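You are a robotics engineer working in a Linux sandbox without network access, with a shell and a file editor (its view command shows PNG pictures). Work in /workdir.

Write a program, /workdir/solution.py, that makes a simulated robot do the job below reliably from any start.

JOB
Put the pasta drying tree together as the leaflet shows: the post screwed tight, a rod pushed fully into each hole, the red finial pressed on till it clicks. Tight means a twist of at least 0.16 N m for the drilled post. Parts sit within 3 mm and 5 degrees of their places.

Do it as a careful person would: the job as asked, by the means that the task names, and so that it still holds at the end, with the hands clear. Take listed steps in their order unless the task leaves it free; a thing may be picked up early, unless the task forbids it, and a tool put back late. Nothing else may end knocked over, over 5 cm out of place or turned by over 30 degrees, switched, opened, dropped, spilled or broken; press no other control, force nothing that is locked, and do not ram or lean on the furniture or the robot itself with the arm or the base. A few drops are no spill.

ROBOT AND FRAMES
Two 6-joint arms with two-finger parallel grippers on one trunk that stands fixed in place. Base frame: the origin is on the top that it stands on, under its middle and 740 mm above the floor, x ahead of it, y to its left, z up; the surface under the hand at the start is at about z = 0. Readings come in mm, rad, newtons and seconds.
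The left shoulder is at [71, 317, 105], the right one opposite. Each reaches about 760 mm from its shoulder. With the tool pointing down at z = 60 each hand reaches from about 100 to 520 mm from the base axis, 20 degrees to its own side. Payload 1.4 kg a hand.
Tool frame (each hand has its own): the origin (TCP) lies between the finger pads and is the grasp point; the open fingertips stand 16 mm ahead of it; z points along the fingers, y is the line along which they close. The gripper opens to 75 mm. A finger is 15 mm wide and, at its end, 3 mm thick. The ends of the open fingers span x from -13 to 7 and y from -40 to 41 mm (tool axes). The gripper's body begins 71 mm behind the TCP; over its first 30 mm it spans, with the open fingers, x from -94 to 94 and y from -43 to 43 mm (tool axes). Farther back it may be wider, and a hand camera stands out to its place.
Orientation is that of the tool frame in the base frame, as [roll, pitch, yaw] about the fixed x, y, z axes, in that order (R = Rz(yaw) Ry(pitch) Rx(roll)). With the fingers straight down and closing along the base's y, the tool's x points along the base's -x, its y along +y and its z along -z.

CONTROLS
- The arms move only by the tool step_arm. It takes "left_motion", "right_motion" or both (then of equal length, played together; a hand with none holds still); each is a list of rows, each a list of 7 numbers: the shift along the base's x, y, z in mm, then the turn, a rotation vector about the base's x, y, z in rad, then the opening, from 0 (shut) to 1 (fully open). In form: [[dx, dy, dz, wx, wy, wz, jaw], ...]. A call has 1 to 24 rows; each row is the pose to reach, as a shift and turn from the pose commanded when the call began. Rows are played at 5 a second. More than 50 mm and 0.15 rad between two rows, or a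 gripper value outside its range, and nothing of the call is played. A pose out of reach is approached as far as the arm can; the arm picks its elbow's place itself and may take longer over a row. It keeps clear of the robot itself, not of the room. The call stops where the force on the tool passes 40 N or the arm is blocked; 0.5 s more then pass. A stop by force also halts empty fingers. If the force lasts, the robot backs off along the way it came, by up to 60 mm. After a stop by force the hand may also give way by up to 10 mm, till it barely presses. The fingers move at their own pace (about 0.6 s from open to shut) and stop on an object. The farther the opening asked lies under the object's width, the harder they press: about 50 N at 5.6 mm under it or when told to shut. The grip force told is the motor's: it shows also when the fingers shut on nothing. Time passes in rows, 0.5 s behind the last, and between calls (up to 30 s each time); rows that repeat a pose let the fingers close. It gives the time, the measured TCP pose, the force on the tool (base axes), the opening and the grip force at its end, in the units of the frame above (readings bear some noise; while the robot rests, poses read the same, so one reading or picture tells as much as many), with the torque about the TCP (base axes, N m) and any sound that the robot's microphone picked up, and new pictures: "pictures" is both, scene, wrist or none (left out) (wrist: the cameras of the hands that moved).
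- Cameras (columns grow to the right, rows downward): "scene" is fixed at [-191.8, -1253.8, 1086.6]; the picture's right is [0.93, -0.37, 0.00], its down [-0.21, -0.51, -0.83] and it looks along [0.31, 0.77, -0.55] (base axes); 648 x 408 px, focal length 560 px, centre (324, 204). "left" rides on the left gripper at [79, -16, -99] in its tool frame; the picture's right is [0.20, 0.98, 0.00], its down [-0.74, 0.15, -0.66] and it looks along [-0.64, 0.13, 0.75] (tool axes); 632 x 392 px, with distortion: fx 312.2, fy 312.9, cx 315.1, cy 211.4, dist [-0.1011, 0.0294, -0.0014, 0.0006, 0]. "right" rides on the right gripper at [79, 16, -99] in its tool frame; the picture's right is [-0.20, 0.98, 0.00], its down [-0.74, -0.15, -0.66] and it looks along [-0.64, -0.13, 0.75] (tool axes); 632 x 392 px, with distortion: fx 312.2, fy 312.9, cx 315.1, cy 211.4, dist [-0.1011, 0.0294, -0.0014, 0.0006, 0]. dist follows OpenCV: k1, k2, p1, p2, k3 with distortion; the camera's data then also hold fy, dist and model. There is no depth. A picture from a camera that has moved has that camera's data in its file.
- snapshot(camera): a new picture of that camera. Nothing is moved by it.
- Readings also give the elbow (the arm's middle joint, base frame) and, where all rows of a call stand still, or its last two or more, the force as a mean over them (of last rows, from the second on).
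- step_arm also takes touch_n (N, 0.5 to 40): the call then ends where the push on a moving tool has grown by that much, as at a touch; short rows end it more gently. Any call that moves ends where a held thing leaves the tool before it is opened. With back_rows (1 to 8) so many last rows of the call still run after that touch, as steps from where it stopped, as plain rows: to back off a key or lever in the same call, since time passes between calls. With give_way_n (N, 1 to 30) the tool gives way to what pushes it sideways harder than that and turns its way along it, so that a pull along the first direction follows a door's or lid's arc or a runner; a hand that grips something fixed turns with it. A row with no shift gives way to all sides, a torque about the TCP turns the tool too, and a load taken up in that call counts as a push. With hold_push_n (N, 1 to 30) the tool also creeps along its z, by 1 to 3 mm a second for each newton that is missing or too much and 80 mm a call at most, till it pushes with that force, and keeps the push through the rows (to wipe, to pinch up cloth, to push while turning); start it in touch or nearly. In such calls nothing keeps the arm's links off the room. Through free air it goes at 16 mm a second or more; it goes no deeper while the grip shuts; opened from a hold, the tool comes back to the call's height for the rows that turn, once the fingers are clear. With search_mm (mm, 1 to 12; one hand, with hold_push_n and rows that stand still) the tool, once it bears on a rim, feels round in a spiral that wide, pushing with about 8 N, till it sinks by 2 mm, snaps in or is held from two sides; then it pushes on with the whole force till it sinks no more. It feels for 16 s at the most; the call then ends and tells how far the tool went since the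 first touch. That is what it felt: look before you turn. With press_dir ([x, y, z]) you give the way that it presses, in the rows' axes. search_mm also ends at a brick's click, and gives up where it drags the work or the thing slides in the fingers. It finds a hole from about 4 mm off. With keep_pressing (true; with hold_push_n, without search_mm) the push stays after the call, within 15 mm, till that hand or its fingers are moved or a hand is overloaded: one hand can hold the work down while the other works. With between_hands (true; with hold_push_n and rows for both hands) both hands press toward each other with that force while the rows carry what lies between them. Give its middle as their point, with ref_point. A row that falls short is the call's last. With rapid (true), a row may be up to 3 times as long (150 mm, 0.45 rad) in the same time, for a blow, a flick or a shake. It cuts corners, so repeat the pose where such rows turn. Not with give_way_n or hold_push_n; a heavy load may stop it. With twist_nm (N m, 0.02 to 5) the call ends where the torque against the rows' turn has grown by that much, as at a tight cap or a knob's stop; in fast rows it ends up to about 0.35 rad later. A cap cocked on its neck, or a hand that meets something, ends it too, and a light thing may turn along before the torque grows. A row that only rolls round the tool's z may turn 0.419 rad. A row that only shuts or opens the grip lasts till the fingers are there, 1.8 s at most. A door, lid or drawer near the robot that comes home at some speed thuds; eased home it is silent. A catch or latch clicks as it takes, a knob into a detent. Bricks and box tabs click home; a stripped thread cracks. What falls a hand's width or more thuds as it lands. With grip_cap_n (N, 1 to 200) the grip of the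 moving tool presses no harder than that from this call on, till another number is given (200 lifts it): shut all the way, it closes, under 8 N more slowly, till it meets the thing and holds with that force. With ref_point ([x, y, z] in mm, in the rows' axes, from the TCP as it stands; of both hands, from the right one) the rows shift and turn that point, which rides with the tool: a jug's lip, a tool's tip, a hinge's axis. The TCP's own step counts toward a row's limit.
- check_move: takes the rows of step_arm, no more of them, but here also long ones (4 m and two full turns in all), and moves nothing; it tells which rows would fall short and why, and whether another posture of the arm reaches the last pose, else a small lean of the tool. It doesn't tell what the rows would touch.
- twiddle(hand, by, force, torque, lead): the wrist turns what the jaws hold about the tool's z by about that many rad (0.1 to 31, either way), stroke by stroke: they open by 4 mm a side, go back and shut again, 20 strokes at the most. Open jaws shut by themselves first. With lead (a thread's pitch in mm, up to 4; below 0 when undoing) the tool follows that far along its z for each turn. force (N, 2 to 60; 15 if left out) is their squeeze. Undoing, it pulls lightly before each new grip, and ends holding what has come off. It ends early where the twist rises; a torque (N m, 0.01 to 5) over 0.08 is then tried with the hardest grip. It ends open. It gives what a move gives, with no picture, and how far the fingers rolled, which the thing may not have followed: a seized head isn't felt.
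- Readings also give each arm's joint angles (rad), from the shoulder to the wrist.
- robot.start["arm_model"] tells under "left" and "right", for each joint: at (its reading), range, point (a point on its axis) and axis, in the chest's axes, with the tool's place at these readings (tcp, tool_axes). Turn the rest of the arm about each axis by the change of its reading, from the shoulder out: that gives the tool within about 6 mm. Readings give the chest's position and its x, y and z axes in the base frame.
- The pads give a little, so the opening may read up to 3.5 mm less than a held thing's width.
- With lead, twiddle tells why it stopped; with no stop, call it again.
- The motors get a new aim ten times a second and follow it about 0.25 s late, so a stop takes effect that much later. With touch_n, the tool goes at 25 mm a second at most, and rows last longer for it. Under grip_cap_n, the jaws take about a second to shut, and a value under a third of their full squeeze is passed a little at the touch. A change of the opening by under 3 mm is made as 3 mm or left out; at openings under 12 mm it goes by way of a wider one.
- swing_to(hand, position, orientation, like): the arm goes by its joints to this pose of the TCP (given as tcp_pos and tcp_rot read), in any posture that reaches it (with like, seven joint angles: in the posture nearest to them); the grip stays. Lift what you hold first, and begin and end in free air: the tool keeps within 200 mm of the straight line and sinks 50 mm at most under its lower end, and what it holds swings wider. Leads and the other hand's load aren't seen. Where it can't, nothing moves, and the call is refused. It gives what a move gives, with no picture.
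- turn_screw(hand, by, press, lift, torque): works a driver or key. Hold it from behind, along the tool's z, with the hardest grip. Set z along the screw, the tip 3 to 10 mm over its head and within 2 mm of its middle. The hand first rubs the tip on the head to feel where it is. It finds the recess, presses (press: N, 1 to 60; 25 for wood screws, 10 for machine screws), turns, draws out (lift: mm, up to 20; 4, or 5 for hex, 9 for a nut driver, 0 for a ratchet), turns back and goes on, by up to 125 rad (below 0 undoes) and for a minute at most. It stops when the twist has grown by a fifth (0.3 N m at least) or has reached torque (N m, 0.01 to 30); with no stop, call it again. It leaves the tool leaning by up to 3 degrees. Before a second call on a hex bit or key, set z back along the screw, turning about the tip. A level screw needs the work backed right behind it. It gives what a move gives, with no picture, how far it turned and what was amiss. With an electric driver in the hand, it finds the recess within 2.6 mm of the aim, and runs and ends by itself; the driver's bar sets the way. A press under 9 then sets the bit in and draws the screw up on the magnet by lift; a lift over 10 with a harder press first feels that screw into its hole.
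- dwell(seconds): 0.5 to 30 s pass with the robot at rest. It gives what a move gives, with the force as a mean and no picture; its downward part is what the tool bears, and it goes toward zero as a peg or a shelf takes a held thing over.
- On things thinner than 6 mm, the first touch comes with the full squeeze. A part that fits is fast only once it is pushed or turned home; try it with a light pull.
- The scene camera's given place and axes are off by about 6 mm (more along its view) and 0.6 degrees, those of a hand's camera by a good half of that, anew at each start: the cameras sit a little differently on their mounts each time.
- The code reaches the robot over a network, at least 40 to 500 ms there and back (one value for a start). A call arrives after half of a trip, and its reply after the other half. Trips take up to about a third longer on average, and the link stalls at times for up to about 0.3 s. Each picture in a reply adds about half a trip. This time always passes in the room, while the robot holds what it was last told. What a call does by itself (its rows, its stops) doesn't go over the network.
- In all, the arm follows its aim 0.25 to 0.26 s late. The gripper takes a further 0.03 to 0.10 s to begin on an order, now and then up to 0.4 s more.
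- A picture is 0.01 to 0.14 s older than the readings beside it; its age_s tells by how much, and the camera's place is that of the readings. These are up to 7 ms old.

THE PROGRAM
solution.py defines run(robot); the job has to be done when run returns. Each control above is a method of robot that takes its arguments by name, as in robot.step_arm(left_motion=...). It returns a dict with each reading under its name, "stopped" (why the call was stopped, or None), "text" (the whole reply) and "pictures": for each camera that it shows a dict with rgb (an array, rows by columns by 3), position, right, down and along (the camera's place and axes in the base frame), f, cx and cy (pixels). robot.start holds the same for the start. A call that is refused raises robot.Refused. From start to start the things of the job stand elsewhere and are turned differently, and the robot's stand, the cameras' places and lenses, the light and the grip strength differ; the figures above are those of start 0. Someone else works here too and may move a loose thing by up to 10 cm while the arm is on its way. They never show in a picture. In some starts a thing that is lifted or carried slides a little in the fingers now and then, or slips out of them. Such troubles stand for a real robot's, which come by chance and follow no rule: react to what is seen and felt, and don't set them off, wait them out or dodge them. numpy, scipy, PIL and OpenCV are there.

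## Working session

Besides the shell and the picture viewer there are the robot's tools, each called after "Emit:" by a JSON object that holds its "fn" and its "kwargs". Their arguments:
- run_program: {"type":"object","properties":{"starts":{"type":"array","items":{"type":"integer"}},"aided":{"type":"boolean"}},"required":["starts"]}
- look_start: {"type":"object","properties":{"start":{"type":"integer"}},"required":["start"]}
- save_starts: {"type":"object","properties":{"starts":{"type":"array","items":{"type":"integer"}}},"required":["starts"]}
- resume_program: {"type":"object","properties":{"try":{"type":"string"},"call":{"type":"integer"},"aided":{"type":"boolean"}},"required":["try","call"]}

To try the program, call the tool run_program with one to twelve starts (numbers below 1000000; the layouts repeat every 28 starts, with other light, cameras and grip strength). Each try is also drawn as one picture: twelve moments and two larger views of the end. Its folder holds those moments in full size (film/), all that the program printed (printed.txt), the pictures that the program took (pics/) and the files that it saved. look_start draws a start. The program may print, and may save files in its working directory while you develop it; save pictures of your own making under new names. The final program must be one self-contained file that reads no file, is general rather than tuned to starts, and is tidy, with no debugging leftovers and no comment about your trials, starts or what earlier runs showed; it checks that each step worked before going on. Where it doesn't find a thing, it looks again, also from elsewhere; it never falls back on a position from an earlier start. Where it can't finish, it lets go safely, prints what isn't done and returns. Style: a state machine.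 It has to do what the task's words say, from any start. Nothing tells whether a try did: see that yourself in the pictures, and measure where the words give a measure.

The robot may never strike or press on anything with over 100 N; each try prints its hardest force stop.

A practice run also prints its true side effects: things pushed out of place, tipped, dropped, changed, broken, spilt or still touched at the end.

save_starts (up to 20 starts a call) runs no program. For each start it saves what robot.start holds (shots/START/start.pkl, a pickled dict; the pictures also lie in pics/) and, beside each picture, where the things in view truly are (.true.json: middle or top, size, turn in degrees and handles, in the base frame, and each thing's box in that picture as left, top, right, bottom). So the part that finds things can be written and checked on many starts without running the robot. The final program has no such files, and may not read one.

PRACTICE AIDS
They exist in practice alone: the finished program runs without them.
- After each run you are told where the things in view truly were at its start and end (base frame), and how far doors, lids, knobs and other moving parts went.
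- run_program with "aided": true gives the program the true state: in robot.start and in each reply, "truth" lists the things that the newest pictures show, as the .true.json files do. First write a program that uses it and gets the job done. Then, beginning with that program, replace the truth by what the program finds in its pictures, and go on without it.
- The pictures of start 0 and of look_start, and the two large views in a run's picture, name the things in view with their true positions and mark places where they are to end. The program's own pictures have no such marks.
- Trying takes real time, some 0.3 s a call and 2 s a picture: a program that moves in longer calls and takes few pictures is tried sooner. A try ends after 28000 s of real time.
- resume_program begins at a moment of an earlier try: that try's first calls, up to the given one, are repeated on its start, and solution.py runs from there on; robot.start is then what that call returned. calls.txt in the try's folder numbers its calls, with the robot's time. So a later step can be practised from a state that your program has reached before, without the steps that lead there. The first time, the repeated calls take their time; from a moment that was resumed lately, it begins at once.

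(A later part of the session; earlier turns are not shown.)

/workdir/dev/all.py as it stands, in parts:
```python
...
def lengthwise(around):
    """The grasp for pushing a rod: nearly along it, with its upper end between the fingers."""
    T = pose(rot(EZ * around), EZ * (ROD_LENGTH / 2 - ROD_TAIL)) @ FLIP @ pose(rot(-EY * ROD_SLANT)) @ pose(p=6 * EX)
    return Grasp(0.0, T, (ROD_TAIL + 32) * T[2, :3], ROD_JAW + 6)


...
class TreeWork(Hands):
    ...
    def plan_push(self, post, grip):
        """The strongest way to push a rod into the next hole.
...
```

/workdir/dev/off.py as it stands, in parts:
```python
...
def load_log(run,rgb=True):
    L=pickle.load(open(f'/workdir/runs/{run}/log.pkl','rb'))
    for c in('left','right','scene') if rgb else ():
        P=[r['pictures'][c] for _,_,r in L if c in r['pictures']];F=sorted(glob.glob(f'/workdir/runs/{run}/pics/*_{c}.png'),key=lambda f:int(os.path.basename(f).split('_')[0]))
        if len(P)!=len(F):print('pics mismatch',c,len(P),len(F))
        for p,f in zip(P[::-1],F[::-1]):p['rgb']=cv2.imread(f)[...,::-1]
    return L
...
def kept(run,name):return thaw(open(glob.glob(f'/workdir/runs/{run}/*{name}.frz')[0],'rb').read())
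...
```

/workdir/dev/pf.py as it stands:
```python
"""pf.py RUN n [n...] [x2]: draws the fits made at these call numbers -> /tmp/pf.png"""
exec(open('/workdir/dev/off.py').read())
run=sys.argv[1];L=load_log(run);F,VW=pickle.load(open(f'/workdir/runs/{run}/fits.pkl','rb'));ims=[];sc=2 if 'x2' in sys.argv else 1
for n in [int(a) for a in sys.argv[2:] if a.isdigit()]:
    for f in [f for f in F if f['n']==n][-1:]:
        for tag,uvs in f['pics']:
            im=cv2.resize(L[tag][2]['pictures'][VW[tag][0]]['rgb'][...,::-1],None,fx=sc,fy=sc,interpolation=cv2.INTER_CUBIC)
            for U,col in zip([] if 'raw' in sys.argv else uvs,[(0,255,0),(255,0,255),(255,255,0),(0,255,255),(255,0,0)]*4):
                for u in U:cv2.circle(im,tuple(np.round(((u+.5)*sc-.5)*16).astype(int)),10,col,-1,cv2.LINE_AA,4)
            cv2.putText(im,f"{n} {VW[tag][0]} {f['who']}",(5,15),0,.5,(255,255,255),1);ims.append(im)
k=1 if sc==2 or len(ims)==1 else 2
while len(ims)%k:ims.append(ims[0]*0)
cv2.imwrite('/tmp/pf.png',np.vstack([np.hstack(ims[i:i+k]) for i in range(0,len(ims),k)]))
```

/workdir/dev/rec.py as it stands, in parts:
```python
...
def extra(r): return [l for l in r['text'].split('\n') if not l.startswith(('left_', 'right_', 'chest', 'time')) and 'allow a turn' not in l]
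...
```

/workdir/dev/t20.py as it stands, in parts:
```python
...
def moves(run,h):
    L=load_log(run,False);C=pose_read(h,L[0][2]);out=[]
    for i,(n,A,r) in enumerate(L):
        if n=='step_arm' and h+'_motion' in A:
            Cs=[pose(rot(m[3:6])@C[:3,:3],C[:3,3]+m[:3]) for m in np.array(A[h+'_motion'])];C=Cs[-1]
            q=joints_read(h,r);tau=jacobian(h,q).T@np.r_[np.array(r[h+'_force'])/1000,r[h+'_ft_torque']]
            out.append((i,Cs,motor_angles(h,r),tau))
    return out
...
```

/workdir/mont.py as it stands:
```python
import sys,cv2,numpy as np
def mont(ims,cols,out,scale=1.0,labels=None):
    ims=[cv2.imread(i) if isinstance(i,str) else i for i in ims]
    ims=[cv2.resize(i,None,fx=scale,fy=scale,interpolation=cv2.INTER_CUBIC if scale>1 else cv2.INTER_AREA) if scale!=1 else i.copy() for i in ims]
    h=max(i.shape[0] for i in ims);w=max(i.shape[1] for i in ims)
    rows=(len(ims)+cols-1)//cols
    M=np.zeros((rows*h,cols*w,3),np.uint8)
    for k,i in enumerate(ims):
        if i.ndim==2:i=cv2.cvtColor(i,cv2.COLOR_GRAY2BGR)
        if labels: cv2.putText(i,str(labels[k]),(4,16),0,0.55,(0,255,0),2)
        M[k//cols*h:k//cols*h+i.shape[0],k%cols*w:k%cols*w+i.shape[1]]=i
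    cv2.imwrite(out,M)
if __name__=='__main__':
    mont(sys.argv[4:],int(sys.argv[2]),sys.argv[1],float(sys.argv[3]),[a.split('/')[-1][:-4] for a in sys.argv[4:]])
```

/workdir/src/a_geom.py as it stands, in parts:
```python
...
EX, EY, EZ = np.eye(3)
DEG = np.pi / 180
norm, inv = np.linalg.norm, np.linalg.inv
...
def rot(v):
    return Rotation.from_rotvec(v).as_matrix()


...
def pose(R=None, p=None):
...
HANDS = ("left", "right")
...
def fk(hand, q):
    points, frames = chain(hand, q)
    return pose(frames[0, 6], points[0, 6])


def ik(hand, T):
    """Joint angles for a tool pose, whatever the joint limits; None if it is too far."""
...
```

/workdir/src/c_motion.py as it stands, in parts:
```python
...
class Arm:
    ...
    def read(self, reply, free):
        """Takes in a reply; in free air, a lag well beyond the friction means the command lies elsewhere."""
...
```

```bash
cd /workdir; ./o | grep -v "closed.*post\|stroke "
```

```text
== runs/027_start12
survey -> 54 t 65 cpu 19
fetch_post -> 59 t 94 cpu 0
EXC 62 Trouble("the left arm cant reach") [(experiment 2221) (set_post 1916) (look_at 1502) (go 1478)]
== runs/027_start3
survey -> 54 t 58 cpu 19
fetch_post -> 59 t 85 cpu 0
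 true ([363 230 20] 2 0) ([362 230 205] -83 1)
 creep 68 [-0.2 -0 -0.5]
 true ([363 230 20] 2 0) ([362 229 187] -83 0)
 off 70 [-0.3 0.3 0 ] depth -3.17
 true ([363 230 20] 2 0) ([363 230 177] -82 0)
 off 73 [-0.5 0.9 0 ] depth 6.87
set_post -> 75 t 113 cpu 0
 gap 5.35 ([362 230 20] 2) ([362 230 173] -99)
 gap 5.09 ([362 230 20] 2) ([362 230 172] 152)
 grain 0 0.96 0.96 0.77
 gap 4.72 ([362 230 20] 2) ([362 230 172] 38)
 grain 0 0.98 0.98 0.74
 gap 4.45 ([362 230 20] 2) ([362 230 172] -77)
 grain 0 0.98 0.98 0.77
 gap 3.74 ([362 230 20] 1) ([362 230 171] 168)
 grain 1 0.96 0.96 0.77
 gap 3.52 ([362 230 20] 1) ([362 230 171] 53)
 grain 0 0.96 0.96 0.77
 gap 2.88 ([362 230 20] 1) ([362 230 170] -63)
 grain 1 0.95 0.94 0.58
 gap 2.66 ([362 230 20] 1) ([362 230 170] -177)
 grain 0 0.97 0.97 0.77
 gap 2 ([362 230 20] 1) ([362 230 170] 69)
 grain 0 0.98 0.98 0.77
 gap 1.08 ([362 230 20] 1) ([362 230 169] -46)
 grain 0 0.98 0.98 0.77
 gap 0.93 ([362 230 20] 1) ([362 230 169] -161)
 grain 0 0.98 0.98 0.71
 gap 0.75 ([362 230 20] 1) ([362 230 168] 84)
 grain 0 0.98 0.98 0.65
 gap 0.31 ([362 230 20] 1) ([362 230 168] -31)
 grain 0 0.96 0.96 0.58
 gap 0.5 ([343 256 20] -42) ([343 256 168] -126)
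 grain 43 0.88 0.04 0.77
== runs/027_start8
survey -> 54 t 80 cpu 20
fetch_post -> 59 t 111 cpu 0
 true ([263 -108 20] 64 0) ([262 -107 204] -61 1)
 creep 68 [1.6 0.6 0.7]
 true ([263 -108 20] 64 0) ([263 -108 188] -61 1)
 off 70 [ 1.1 1.1 -0 ] depth -4.73
 true ([263 -108 20] 64 0) ([262 -108 173] -61 0)
 off 73 [-0.2 0.6 0 ] depth 10.74
set_post -> 75 t 143 cpu 0
 gap 4.08 ([263 -108 20] 64) ([263 -108 173] -61)
 gap 3.85 ([263 -108 20] 64) ([263 -108 172] -176)
 grain 0 0.88 0.88 0.65
 gap -0.36 ([263 -108 20] 65) ([263 -108 172] 69)
 grain 0 0.87 0.87 0.68
 gap -1.9 ([263 -108 20] 65) ([263 -108 172] -46)
 grain 0 0.88 0.88 0.66
 gap -2.42 ([263 -108 20] 65) ([263 -108 171] -161)
 grain 0 0.89 0.89 0.59
 gap 0.96 ([263 -108 20] 65) ([263 -108 171] 84)
 grain 0 0.88 0.88 0.64
 gap 1.08 ([264 -108 20] 65) ([264 -108 170] -30)
 grain 0 0.91 0.91 0.66
 gap 1.52 ([264 -108 20] 65) ([264 -108 170] -145)
 grain 0 0.92 0.92 0.63
 gap 1.25 ([264 -108 20] 65) ([264 -108 170] 100)
 grain 0 0.92 0.92 0.63
 gap -0.19 ([264 -108 20] 64) ([264 -108 169] -15)
 grain 0 0.91 0.91 0.63
 gap -0.01 ([262 -108 20] 63) ([262 -108 169] -130)
 grain 1 0.89 0.86 0.53
 gap -0.09 ([262 -109 20] 63) ([262 -109 168] 115)
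 grain 0 0.91 0.91 0.62
 gap -0.23 ([263 -109 20] 63) ([263 -109 168] 0)
 grain 0 0.91 0.91 0.62
 gap -0.68 ([256 -98 20] 29) ([256 -98 168] -96)
 grain 33 0.79 -0.06 0.62
 gap -1.18 ([254 -92 20] -46) ([254 -92 168] -171)
 grain 75 0.78 0.02 0.56
 gap -0.91 ([261 -93 20] -115) ([261 -93 168] 120)
 grain 69 0.8 0.02 0.52
screw_post -> 212 t 482 cpu 6
find_tree -> 218 t 497 cpu 1
 fit 228 see_tree post 0.71/50 [-2.5 1.6 -1.1] foot 0.00/0 [-2.5 1.5 -1.1]
 fit 236 see_tree post 0.66/60 [ 0.9 0.7 -2.2] foot 0.00/0 [ 0.6 0.6 -2.2]
turn_tree -> 242 t 564 cpu 1
 closed 246 right rod 10.8 [ 2.5 0.8 -0.1]
fetch_rod -> 247 t 576 cpu 0
 closed 254 left rod 10.6 [-1.4 1.2 0.3]
pass_rod -> 256 t 595 cpu 1
 plan 0 None None hole 92.81
EXC 256 Trouble(the next hole is out of reach) [(experiment 2221) (hold_post 2042)]
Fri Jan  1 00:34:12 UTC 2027
```

```bash
cd /workdir; tail -8 runs/027_start3/out.txt; tail -32 runs/027_start8/out.txt | head -25; cat > /tmp/a.py <<'E'
__name__='x'
exec(open('dev/t20.py').read())
f=lambda x:' '.join('%5.0f'%v for v in x*1000)
for run,a,b in (('027_start3',170,190),('027_start8',186,212)):
  for h in HANDS:
    for i,Cs,q,tau in moves(run,h):
        if a<=i<=b:c=ik(h,Cs[-1]);print(h[0],i,len(Cs),'q',f(q),'| lag',f(c-q),'|',(Cs[-1]-fk(h,q))[:3,3])
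E
python3 /tmp/a.py
```

```text
  gap 0.31 ([362.0, 230.0, 20.0], 1.0) ([362.0, 230.0, 168.0], -31.0)
  grain 0 0.96 0.96 0.58
   closed 178 right post 41.3 [-3.  -0.7  0.4]
  stroke 181 right [114.6 180.  118.1   0.1]
  gap 0.5 ([343.0, 256.0, 20.0], -42.0) ([343.0, 256.0, 168.0], -126.0)
  grain 43 0.88 0.04 0.77
   closed 186 right post 41.4 [-2.1 -0.4 -0.6]
EXC 188 Trouble('a move ended early (out of reach)') [('experiment', 2221), ('screw_post', 1959), ('g', 2190), ('stroke', 1780), ('relax', 679), ('lean', 676), ('play', 631)]
  stroke 184 right [114.6 180.  101.1   0.3]
  gap -0.23 ([263.0, -109.0, 20.0], 63.0) ([263.0, -109.0, 168.0], 0.0)
  grain 0 0.91 0.91 0.62
   closed 189 right post 41.4 [0.8 0.2 1.3]
  stroke 193 right [114.6 180.  101.1   0.3]
  gap -0.68 ([256.0, -98.0, 20.0], 29.0) ([256.0, -98.0, 168.0], -96.0)
  grain 33 0.79 -0.06 0.62
   closed 198 right post 41.4 [-1.5 -0.2  0.7]
  stroke 202 right [114.6 180.  103.6   0.3]
  gap -1.18 ([254.0, -92.0, 20.0], -46.0) ([254.0, -92.0, 168.0], -171.0)
  grain 75 0.78 0.02 0.56
   closed 207 right post 41.4 [-0.1  0.2  0.5]
  stroke 211 right [114.6 180.  104.6   0.3]
  gap -0.91 ([261.0, -93.0, 20.0], -115.0) ([261.0, -93.0, 168.0], 120.0)
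  grain 69 0.8 0.02 0.52
screw_post -> 212 t 482 cpu 6
find_tree -> 218 t 497 cpu 1
   closed 223 right post 41.2 [-0.4  1.8  2.9]
  stroke 226 right [ 97.4 180.   86.3   0.3]
   fit 228 see_tree post 0.71/50 [-2.5  1.6 -1.1] foot 0.00/0 [-2.5  1.5 -1.1]
   closed 230 right post 41.4 [-1.   1.   1.8]
  stroke 234 right [114.6 180.  104.4   0.3]
   fit 236 see_tree post 0.66/60 [ 0.9  0.7 -2.2] foot 0.00/0 [ 0.6  0.6 -2.2]
   closed 238 right post 41.2 [-0.6  0.4  1.3]
  stroke 241 right [ 88.8 180.   94.1   0.3]
r 170 3 q   819   795  -559    -5  1240  -250 | lag     4    14    -5     7    -6    -2 | [-0.3  2.8 -7.2]
r 171 23 q  1348   792  -574    80 -1243   422 | lag     6    68    21   109    36    -9 | [ -6.2  -0.  -61.4]
r 172 10 q  1346   791  -592   103 -1251   436 | lag     0    -3    -4     6     6    -9 | [-0.4  0.2  2.3]
r 173 3 q  1346   790  -588    94 -1252   431 | lag     0    -1    -8    15     7    -4 | [-0.5  0.2  1.5]
r 175 19 q   812   791  -556   -19  1245  -242 | lag    -4    21   -29    44     8   -32 | [ 3.  -0.1 -5.8]
r 177 2 q   817   798  -579    -6  1243  -243 | lag     2    12   -10    11    -2   -11 | [ 0.5  1.9 -4.6]
r 178 3 q   817   798  -580   -13  1246  -239 | lag     2    12    -9    18    -5   -15 | [ 0.9  1.7 -5.8]
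r 179 23 q  1370   798  -596    45 -1163   368 | lag   -15    65    24   131   -48     4 | [  8.9 -19.6 -60.3]
r 180 10 q  1374   797  -614    56 -1160   365 | lag     1    -3    -3    13     5     4 | [-1.3  0.2  0.7]
r 181 3 q  1375   798  -616    59 -1161   366 | lag     1    -4    -1    10     6     3 | [-0.9  0.1  0.7]
r 183 19 q   866   871  -702    55  1233  -253 | lag    -4    22   -28    26    13   -15 | [ 2.5 -0.1 -5.1]
r 185 2 q   873   881  -724    46  1233  -236 | lag     5    21   -20    16     8   -10 | [-2.1  2.6 -6.1]
r 186 3 q   873   883  -726    46  1236  -235 | lag     4    19   -19    16     5   -11 | [-1.5  2.5 -5.4]
r 187 23 q  1402   881  -738   112 -1159   366 | lag   -11    72    13   131   -44     8 | [  7.3 -16.  -61.6]
r 188 10 q  1403   884  -754   123 -1160   369 | lag     4    -4    -9    15     9    -2 | [-3.1  1.1  3.2]
r 186 24 q   216  -159   351  1303  1225 -1508 | lag    -8    15   -19    31    11   -36 | [ 2.  -0.3  3. ]
r 188 2 q   216  -160   356  1304  1225 -1512 | lag    -7     1    -5    30    11   -31 | [-1.8 -1.   2.4]
r 189 3 q   214  -160   357  1323  1227 -1533 | lag    -6     1    -6    11     9   -10 | [ 0.6 -0.4  2.5]
r 190 14 q   768  -879   895   318     7    30 | lag     7    18    50   162    -5     4 | [-19.9 -17.8 -58.5]
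r 191 13 q  1328  -179   362  1239 -1175  1465 | lag    -6    22    21    31    85    25 | [ -9.2  -3.6 -22.2]
r 192 8 q  1333  -178   358  1246 -1187  1473 | lag    -3    -3    -3   -12     2   -17 | [0.8 1.  1.3]
r 193 3 q  1333  -177   356  1255 -1186  1478 | lag    -3    -4    -0   -20     1   -21 | [1.1 1.7 1. ]
r 195 24 q   265  -154   351  1286  1227 -1500 | lag   -10    15   -22    32    10   -31 | [ 2.5 -0.8  3.6]
r 197 2 q   265  -162   351  1290  1227 -1504 | lag    -6    -4    -3    20    10   -17 | [-1.5 -1.   2.9]
r 198 3 q   265  -163   352  1300  1229 -1516 | lag    -6    -3    -4    11     8    -6 | [-0.2 -0.8  2.9]
r 199 14 q   825  -870   890   321    77     1 | lag   -11    22    47   152   -72    19 | [ -6.4 -27.3 -56.2]
r 200 13 q  1353  -177   359  1220 -1169  1440 | lag    -0    18    19    32    79    10 | [ -9.7  -3.8 -20. ]
r 201 8 q  1351  -174   352  1229 -1176  1446 | lag     1    -3     1   -13    -2   -14 | [0.4 1.3 1. ]
r 202 3 q  1351  -174   352  1218 -1177  1435 | lag     0    -3     1    -3    -2    -3 | [ 0.1 -0.1  0.8]
r 204 24 q   288  -148   342  1278  1224 -1485 | lag    -6    14   -16    18    13   -25 | [2.7 0.6 2.8]
r 206 2 q   290  -155   349  1272  1224 -1480 | lag    -5    -7     6    16    13   -21 | [-2.8 -0.8  1.6]
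r 207 3 q   290  -158   352  1278  1224 -1488 | lag    -6    -4     3    11    13   -13 | [-1.4 -0.6  1.8]
r 208 13 q   729  -850   889   312   221   -61 | lag   -10    29    43   147   -60    27 | [ -9.1 -22.9 -55.4]
r 209 13 q  1310  -228   418  1066 -1150  1285 | lag    -4    14    19    44    73     4 | [ -8.9  -5.8 -19.8]
r 210 8 q  1309  -224   410  1078 -1159  1295 | lag     2    -5     1   -16     1   -16 | [0.  1.8 1.4]
r 211 3 q  1312  -225   412  1071 -1159  1294 | lag    -1    -3    -0    -9     1   -15 | [0.4 0.6 1.2]
```

```bash
cd /workdir; ./o 013 | cut -c1-260 | head -16; ./o 022 | cut -c1-220 | head -40; python3 - <<'E'
exec(open('dev/off.py').read())
L=load_log('027_start8',False)
for i in (198,199,200,201,246,254):print(i,{k:L[i][2][k] for k in L[i][2] if 'grip' in k},extra(L[i][2]))
E
```

```text
== runs/013_start3
post [324.1 226.8 28.9] 128.41 0.62 33
4 strain [ -0 -236.7 -63 -84.9 1.4 -0 ] [ 0.1 0.7 -3.6] [(foot [336 225 20] -6 0) (post [336 225 168] 9 0)]
4 lag [-3.9 1.9 32.3] [-6.9 1.3 0.2] strain [ 0 -80.4 -162.6 -71.5 21.7 -4.1] twist 0.31 [-0.05 0.03 0.42] [] [(foot [325 226 20] -24 0) (post [325 226 168] -9 0)]
4 lag [-0.4 9.2 68.2] [-14.9 8.4 -1.1] strain [ 0 -290.3 0 -83.5 35.5 -3.1] twist 1.55 [-0.03 0.13 0.55] [] [(foot [314 235 20] -43 0) (post [314 235 168] -28 0)]
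post [327.6 243.6 27.9] -123.97 0.71 72
9 strain [ 45.5 -456.5 -355.2 -171.9 28.5 -0.8] [ 0.5 -1 -8 ] [(foot [317 233 21] -42 1) (post [318 235 169] -27 1)]
9 lag [-8.3 8.5 70.4] [-15.2 5.6 -3.1] strain [ 0 -398.1 -402.5 -181.4 46.5 -6.1] twist 0.64 [-0.2 0.08 0.7] [] [(foot [317 233 20] -56 0) (post [317 233 168] -41 0)]
9 lag [-8.3 26.5 47.6] [-18.5 5.4 -4 ] strain [ 48.7 -626.9 -239.1 -160.3 4.9 1 ] twist 1.24 [0.09 0.21 0.15] [] [(foot [303 238 20] -74 0) (post [304 238 168] -59 0)]
post [309.6 240.2 28.5] -156.65 0.73 72
15 strain [ 0 -882.7 -588.6 -286.9 45.4 -0 ] [ 1.1 2.6 -14.9] [(foot [305 237 21] -73 1) (post [308 238 169] -58 1)]
15 lag [-7 19.4 75.2] [-17.3 4.8 -3.7] strain [ -0 -843.2 -646.9 -298.9 48.8 0 ] twist 0.62 [-0.18 0.24 0.79] [] [(foot [303 237 20] -81 0) (post [303 237 168] -66 0)]
15 lag [-10.8 26 67.5] [-10.1 5.1 -4.8] strain [ 0 -898.8 -562.8 -282.9 27.3 0 ] twist 1.31 [-0.09 0.36 0.64] [] [(foot [300 237 20] -87 0) (post [300 237 168] -72 0)]
post [319.5 247.4 29.3] -174.24 0.7 73
post [333.5 243.3 28.5] -100.18 0.23 172
MARK 351 tight
== runs/022_start3
plain 7 a [ 0.7 1 -0 ] [-3 4.7 -1.2] b [-0.1 0.5 0.2] in 0.26 [-0.1 -0.2 -5.7] [] ([(post [296 241 168] -76 0)] ( rod [320 341 246] -104 78) 3.2)
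cone 7 a [-0.5 0.9 -1.2] [ 4.1 -11.7 -2.7] b [-0.4 0.5 0.3] in 1.44 [-0.3 0 -5.7] [] ([(post [296 241 168] -76 0)] ( rod [321 340 245] -105 78) 3.9)
cone 7 a [ 0.1 0.5 -1.7] [ 7.5 -10.8 -4.8] b [0.2 0.5 0.3] in 1.93 [-4.5 -0.1 -7.1] [] ([(post [295 241 168] -76 0)] ( rod [320 339 245] -104 78) 4.9)
twist 7 a [-0 0.6 -1.2] [ 1.9 5.5 -14 ] b [0 0.8 0.2] in 1.44 [ 2.6 -1.2 -5.1] [] ([(post [295 241 168] -76 0)] ( rod [320 339 245] -104 78) 4.9)
plain 12 a [ 0.6 0.8 -1.1] [-2.7 2.1 -0.5] b [0 0.1 0.4] in 1.49 [ -0.8 0.1 -10.5] [] ([(post [295 241 168] -76 0)] ( rod [320 339 245] -104 78) 4.9)
cone 12 a [-0.1 -0.5 -2.1] [ 14.8 -10.9 0.5] b [0.5 0.3 0.6] in 2.68 [ -2.7 0.1 -11 ] [] ([(post [295 241 168] -76 0)] ( rod [320 339 244] -105 77) 4.9)
plain 15 a [-0.1 -0.6 -2.2] [12.5 -6.1 3.9] b [0.5 0.2 0.4] in 2.69 [ -2 0.3 -13.7] [] ([(post [295 241 168] -76 0)] ( rod [320 338 244] -105 77) 5.8)
plain 17 a [-0.6 -0.6 -4.7] [ 10 -13 5.1] b [0.7 0.6 0.5] in 5.19 [ 1.6 0.2 -13.8] [] ([(post [295 241 168] -76 0)] ( rod [320 336 245] -105 78) 7.8)
plain 18 a [-1.1 -0.2 -9.4] [ 9.4 -27.6 4.3] b [1 0.1 1.2] in 10.65 [ 0.8 0.3 -14.6] [] ([(post [295 242 168] -75 0)] ( rod [319 331 245] -106 78) 13.8)
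plain 19 a [ -0.8 0.3 -19.9] [ 9 -55.8 2.9] b [2.1 1 2 ] in 21.94 [ -5.5 0.3 -16.8] [] ([(post [294 243 169] -75 1)] ( rod [316 321 245] -107 78) 25)
plain 20 a [ -0.2 0.4 -26.7] [ 6.9 -30.7 3.3] b [0.8 0.1 2.8] in 29.44 [ -5.2 0.2 -18.4] [] ([(post [295 243 168] -75 0)] ( rod [314 315 245] -105 77) 31.5)
plain 20 a [ 0.5 0.7 -26.9] [3.2 7.7 3.5] b [-0.7 -0 3.2] in 30.07 [ -2.4 0.1 -18.8] [] ([(post [296 243 168] -74 0)] ( rod [314 315 245] -104 77) 31.8)
plain 20 a [ 0.5 0.7 -26.7] [3.1 8.5 3.5] b [-0.7 -0.3 3.3] in 29.95 [ -3.8 0.1 -19.4] [] ([(post [296 243 168] -74 0)] ( rod [314 315 245] -104 77) 31.8)
plain 8 a [ -0.2 -0.7 -28.4] [9.1 0.8 5 ] b [-0.2 0.7 1.5] in 29.93 [-0.9 0.2 -7.3] [] ([(post [296 242 168] -74 0)] ( rod [313 313 245] -104 78) 33)
plain 0 a [ 0.5 -0.4 -28 ] [8.5 5.2 3.4] b [1.2 1.4 1.6] in 29.61 [-1.3 0.1 -0.6] [] ([(post [296 242 168] -74 0)] ( rod [313 313 245] -104 78) 33)
([(post [297 242 168] -74 0)] ( rod [314 314 245] -104 77) 32)
MARK 424 pushed
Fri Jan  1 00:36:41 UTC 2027
198 {'left_grip_width': 75.0, 'left_grip_force': 0.0, 'right_grip_width': 41.4, 'right_grip_force': 60.2} []
199 {'left_grip_width': 75.0, 'left_grip_force': 0.0, 'right_grip_width': 41.4, 'right_grip_force': 59.7} []
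200 {'left_grip_width': 75.0, 'left_grip_force': 0.2, 'right_grip_width': 41.2, 'right_grip_force': 58.7} []
201 {'left_grip_width': 75.0, 'left_grip_force': 0.0, 'right_grip_width': 41.2, 'right_grip_force': 59.0} []
246 {'left_grip_width': 75.0, 'left_grip_force': 0.0, 'right_grip_width': 10.8, 'right_grip_force': 59.8} []
254 {'left_grip_width': 10.6, 'left_grip_force': 59.8, 'right_grip_width': 10.8, 'right_grip_force': 60.1} []
```

```bash
cd /workdir; cat > /tmp/a.py <<'E'
exec(open('dev/off.py').read())
L=load_log('027_start3',False);print(extra(L[188][2]))
J=kept('027_start8','hold_post');g=J.arms['left'].grip;print(g*[1,1,10,1],inv(lengthwise(0).T)*[1,1,10,1],J.post[:3,3],J.site)
for d in range(-40,41,10):
    P=J.post@pose(rot(EZ*d*DEG));print(93+d,J.plan_push(P,g),J.plan_push(P,inv(lengthwise(0).T)))
E
OMP_NUM_THREADS=1 python3 /tmp/a.py | sed 's/np.float64//g'; python3 dev/pf.py 027_start8 103 252 244
```

```text
['right hand out of reach, approached as far as the arm can: row 5 (row 5: the arm would meet the other arm; short by 13.0 mm and 0.035 rad)']
[[ 1.   0.   2.1  4.4]
 [ 0.   1.   0.  -0. ]
 [-0.2  0.   9.8 41.7]
 [ 0.   0.   0.   1. ]] [[-1.  -0.  -2.1  2.9]
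 [ 0.   1.   0.   0. ]
 [ 0.2 -0.  -9.8 42.1]
 [ 0.   0.   0.   1. ]] [245.7 -87.1  18.7] [ 264.1 -102.9   26.6]
53 (0.0, None, None) (0.0, None, None)
63 (0.0, None, None) (0.0, None, None)
73 (0.0, None, None) (0.0, None, None)
83 (0.0, None, None) (0.0, None, None)
93 (0.0, None, None) (0.0, None, None)
103 (0.0, None, None) (0.0, None, None)
113 (0.0, None, None) (0.0, None, None)
123 (0.0, None, None) (0.0, None, None)
133 (0.0, None, None) (0.0, None, None)
```

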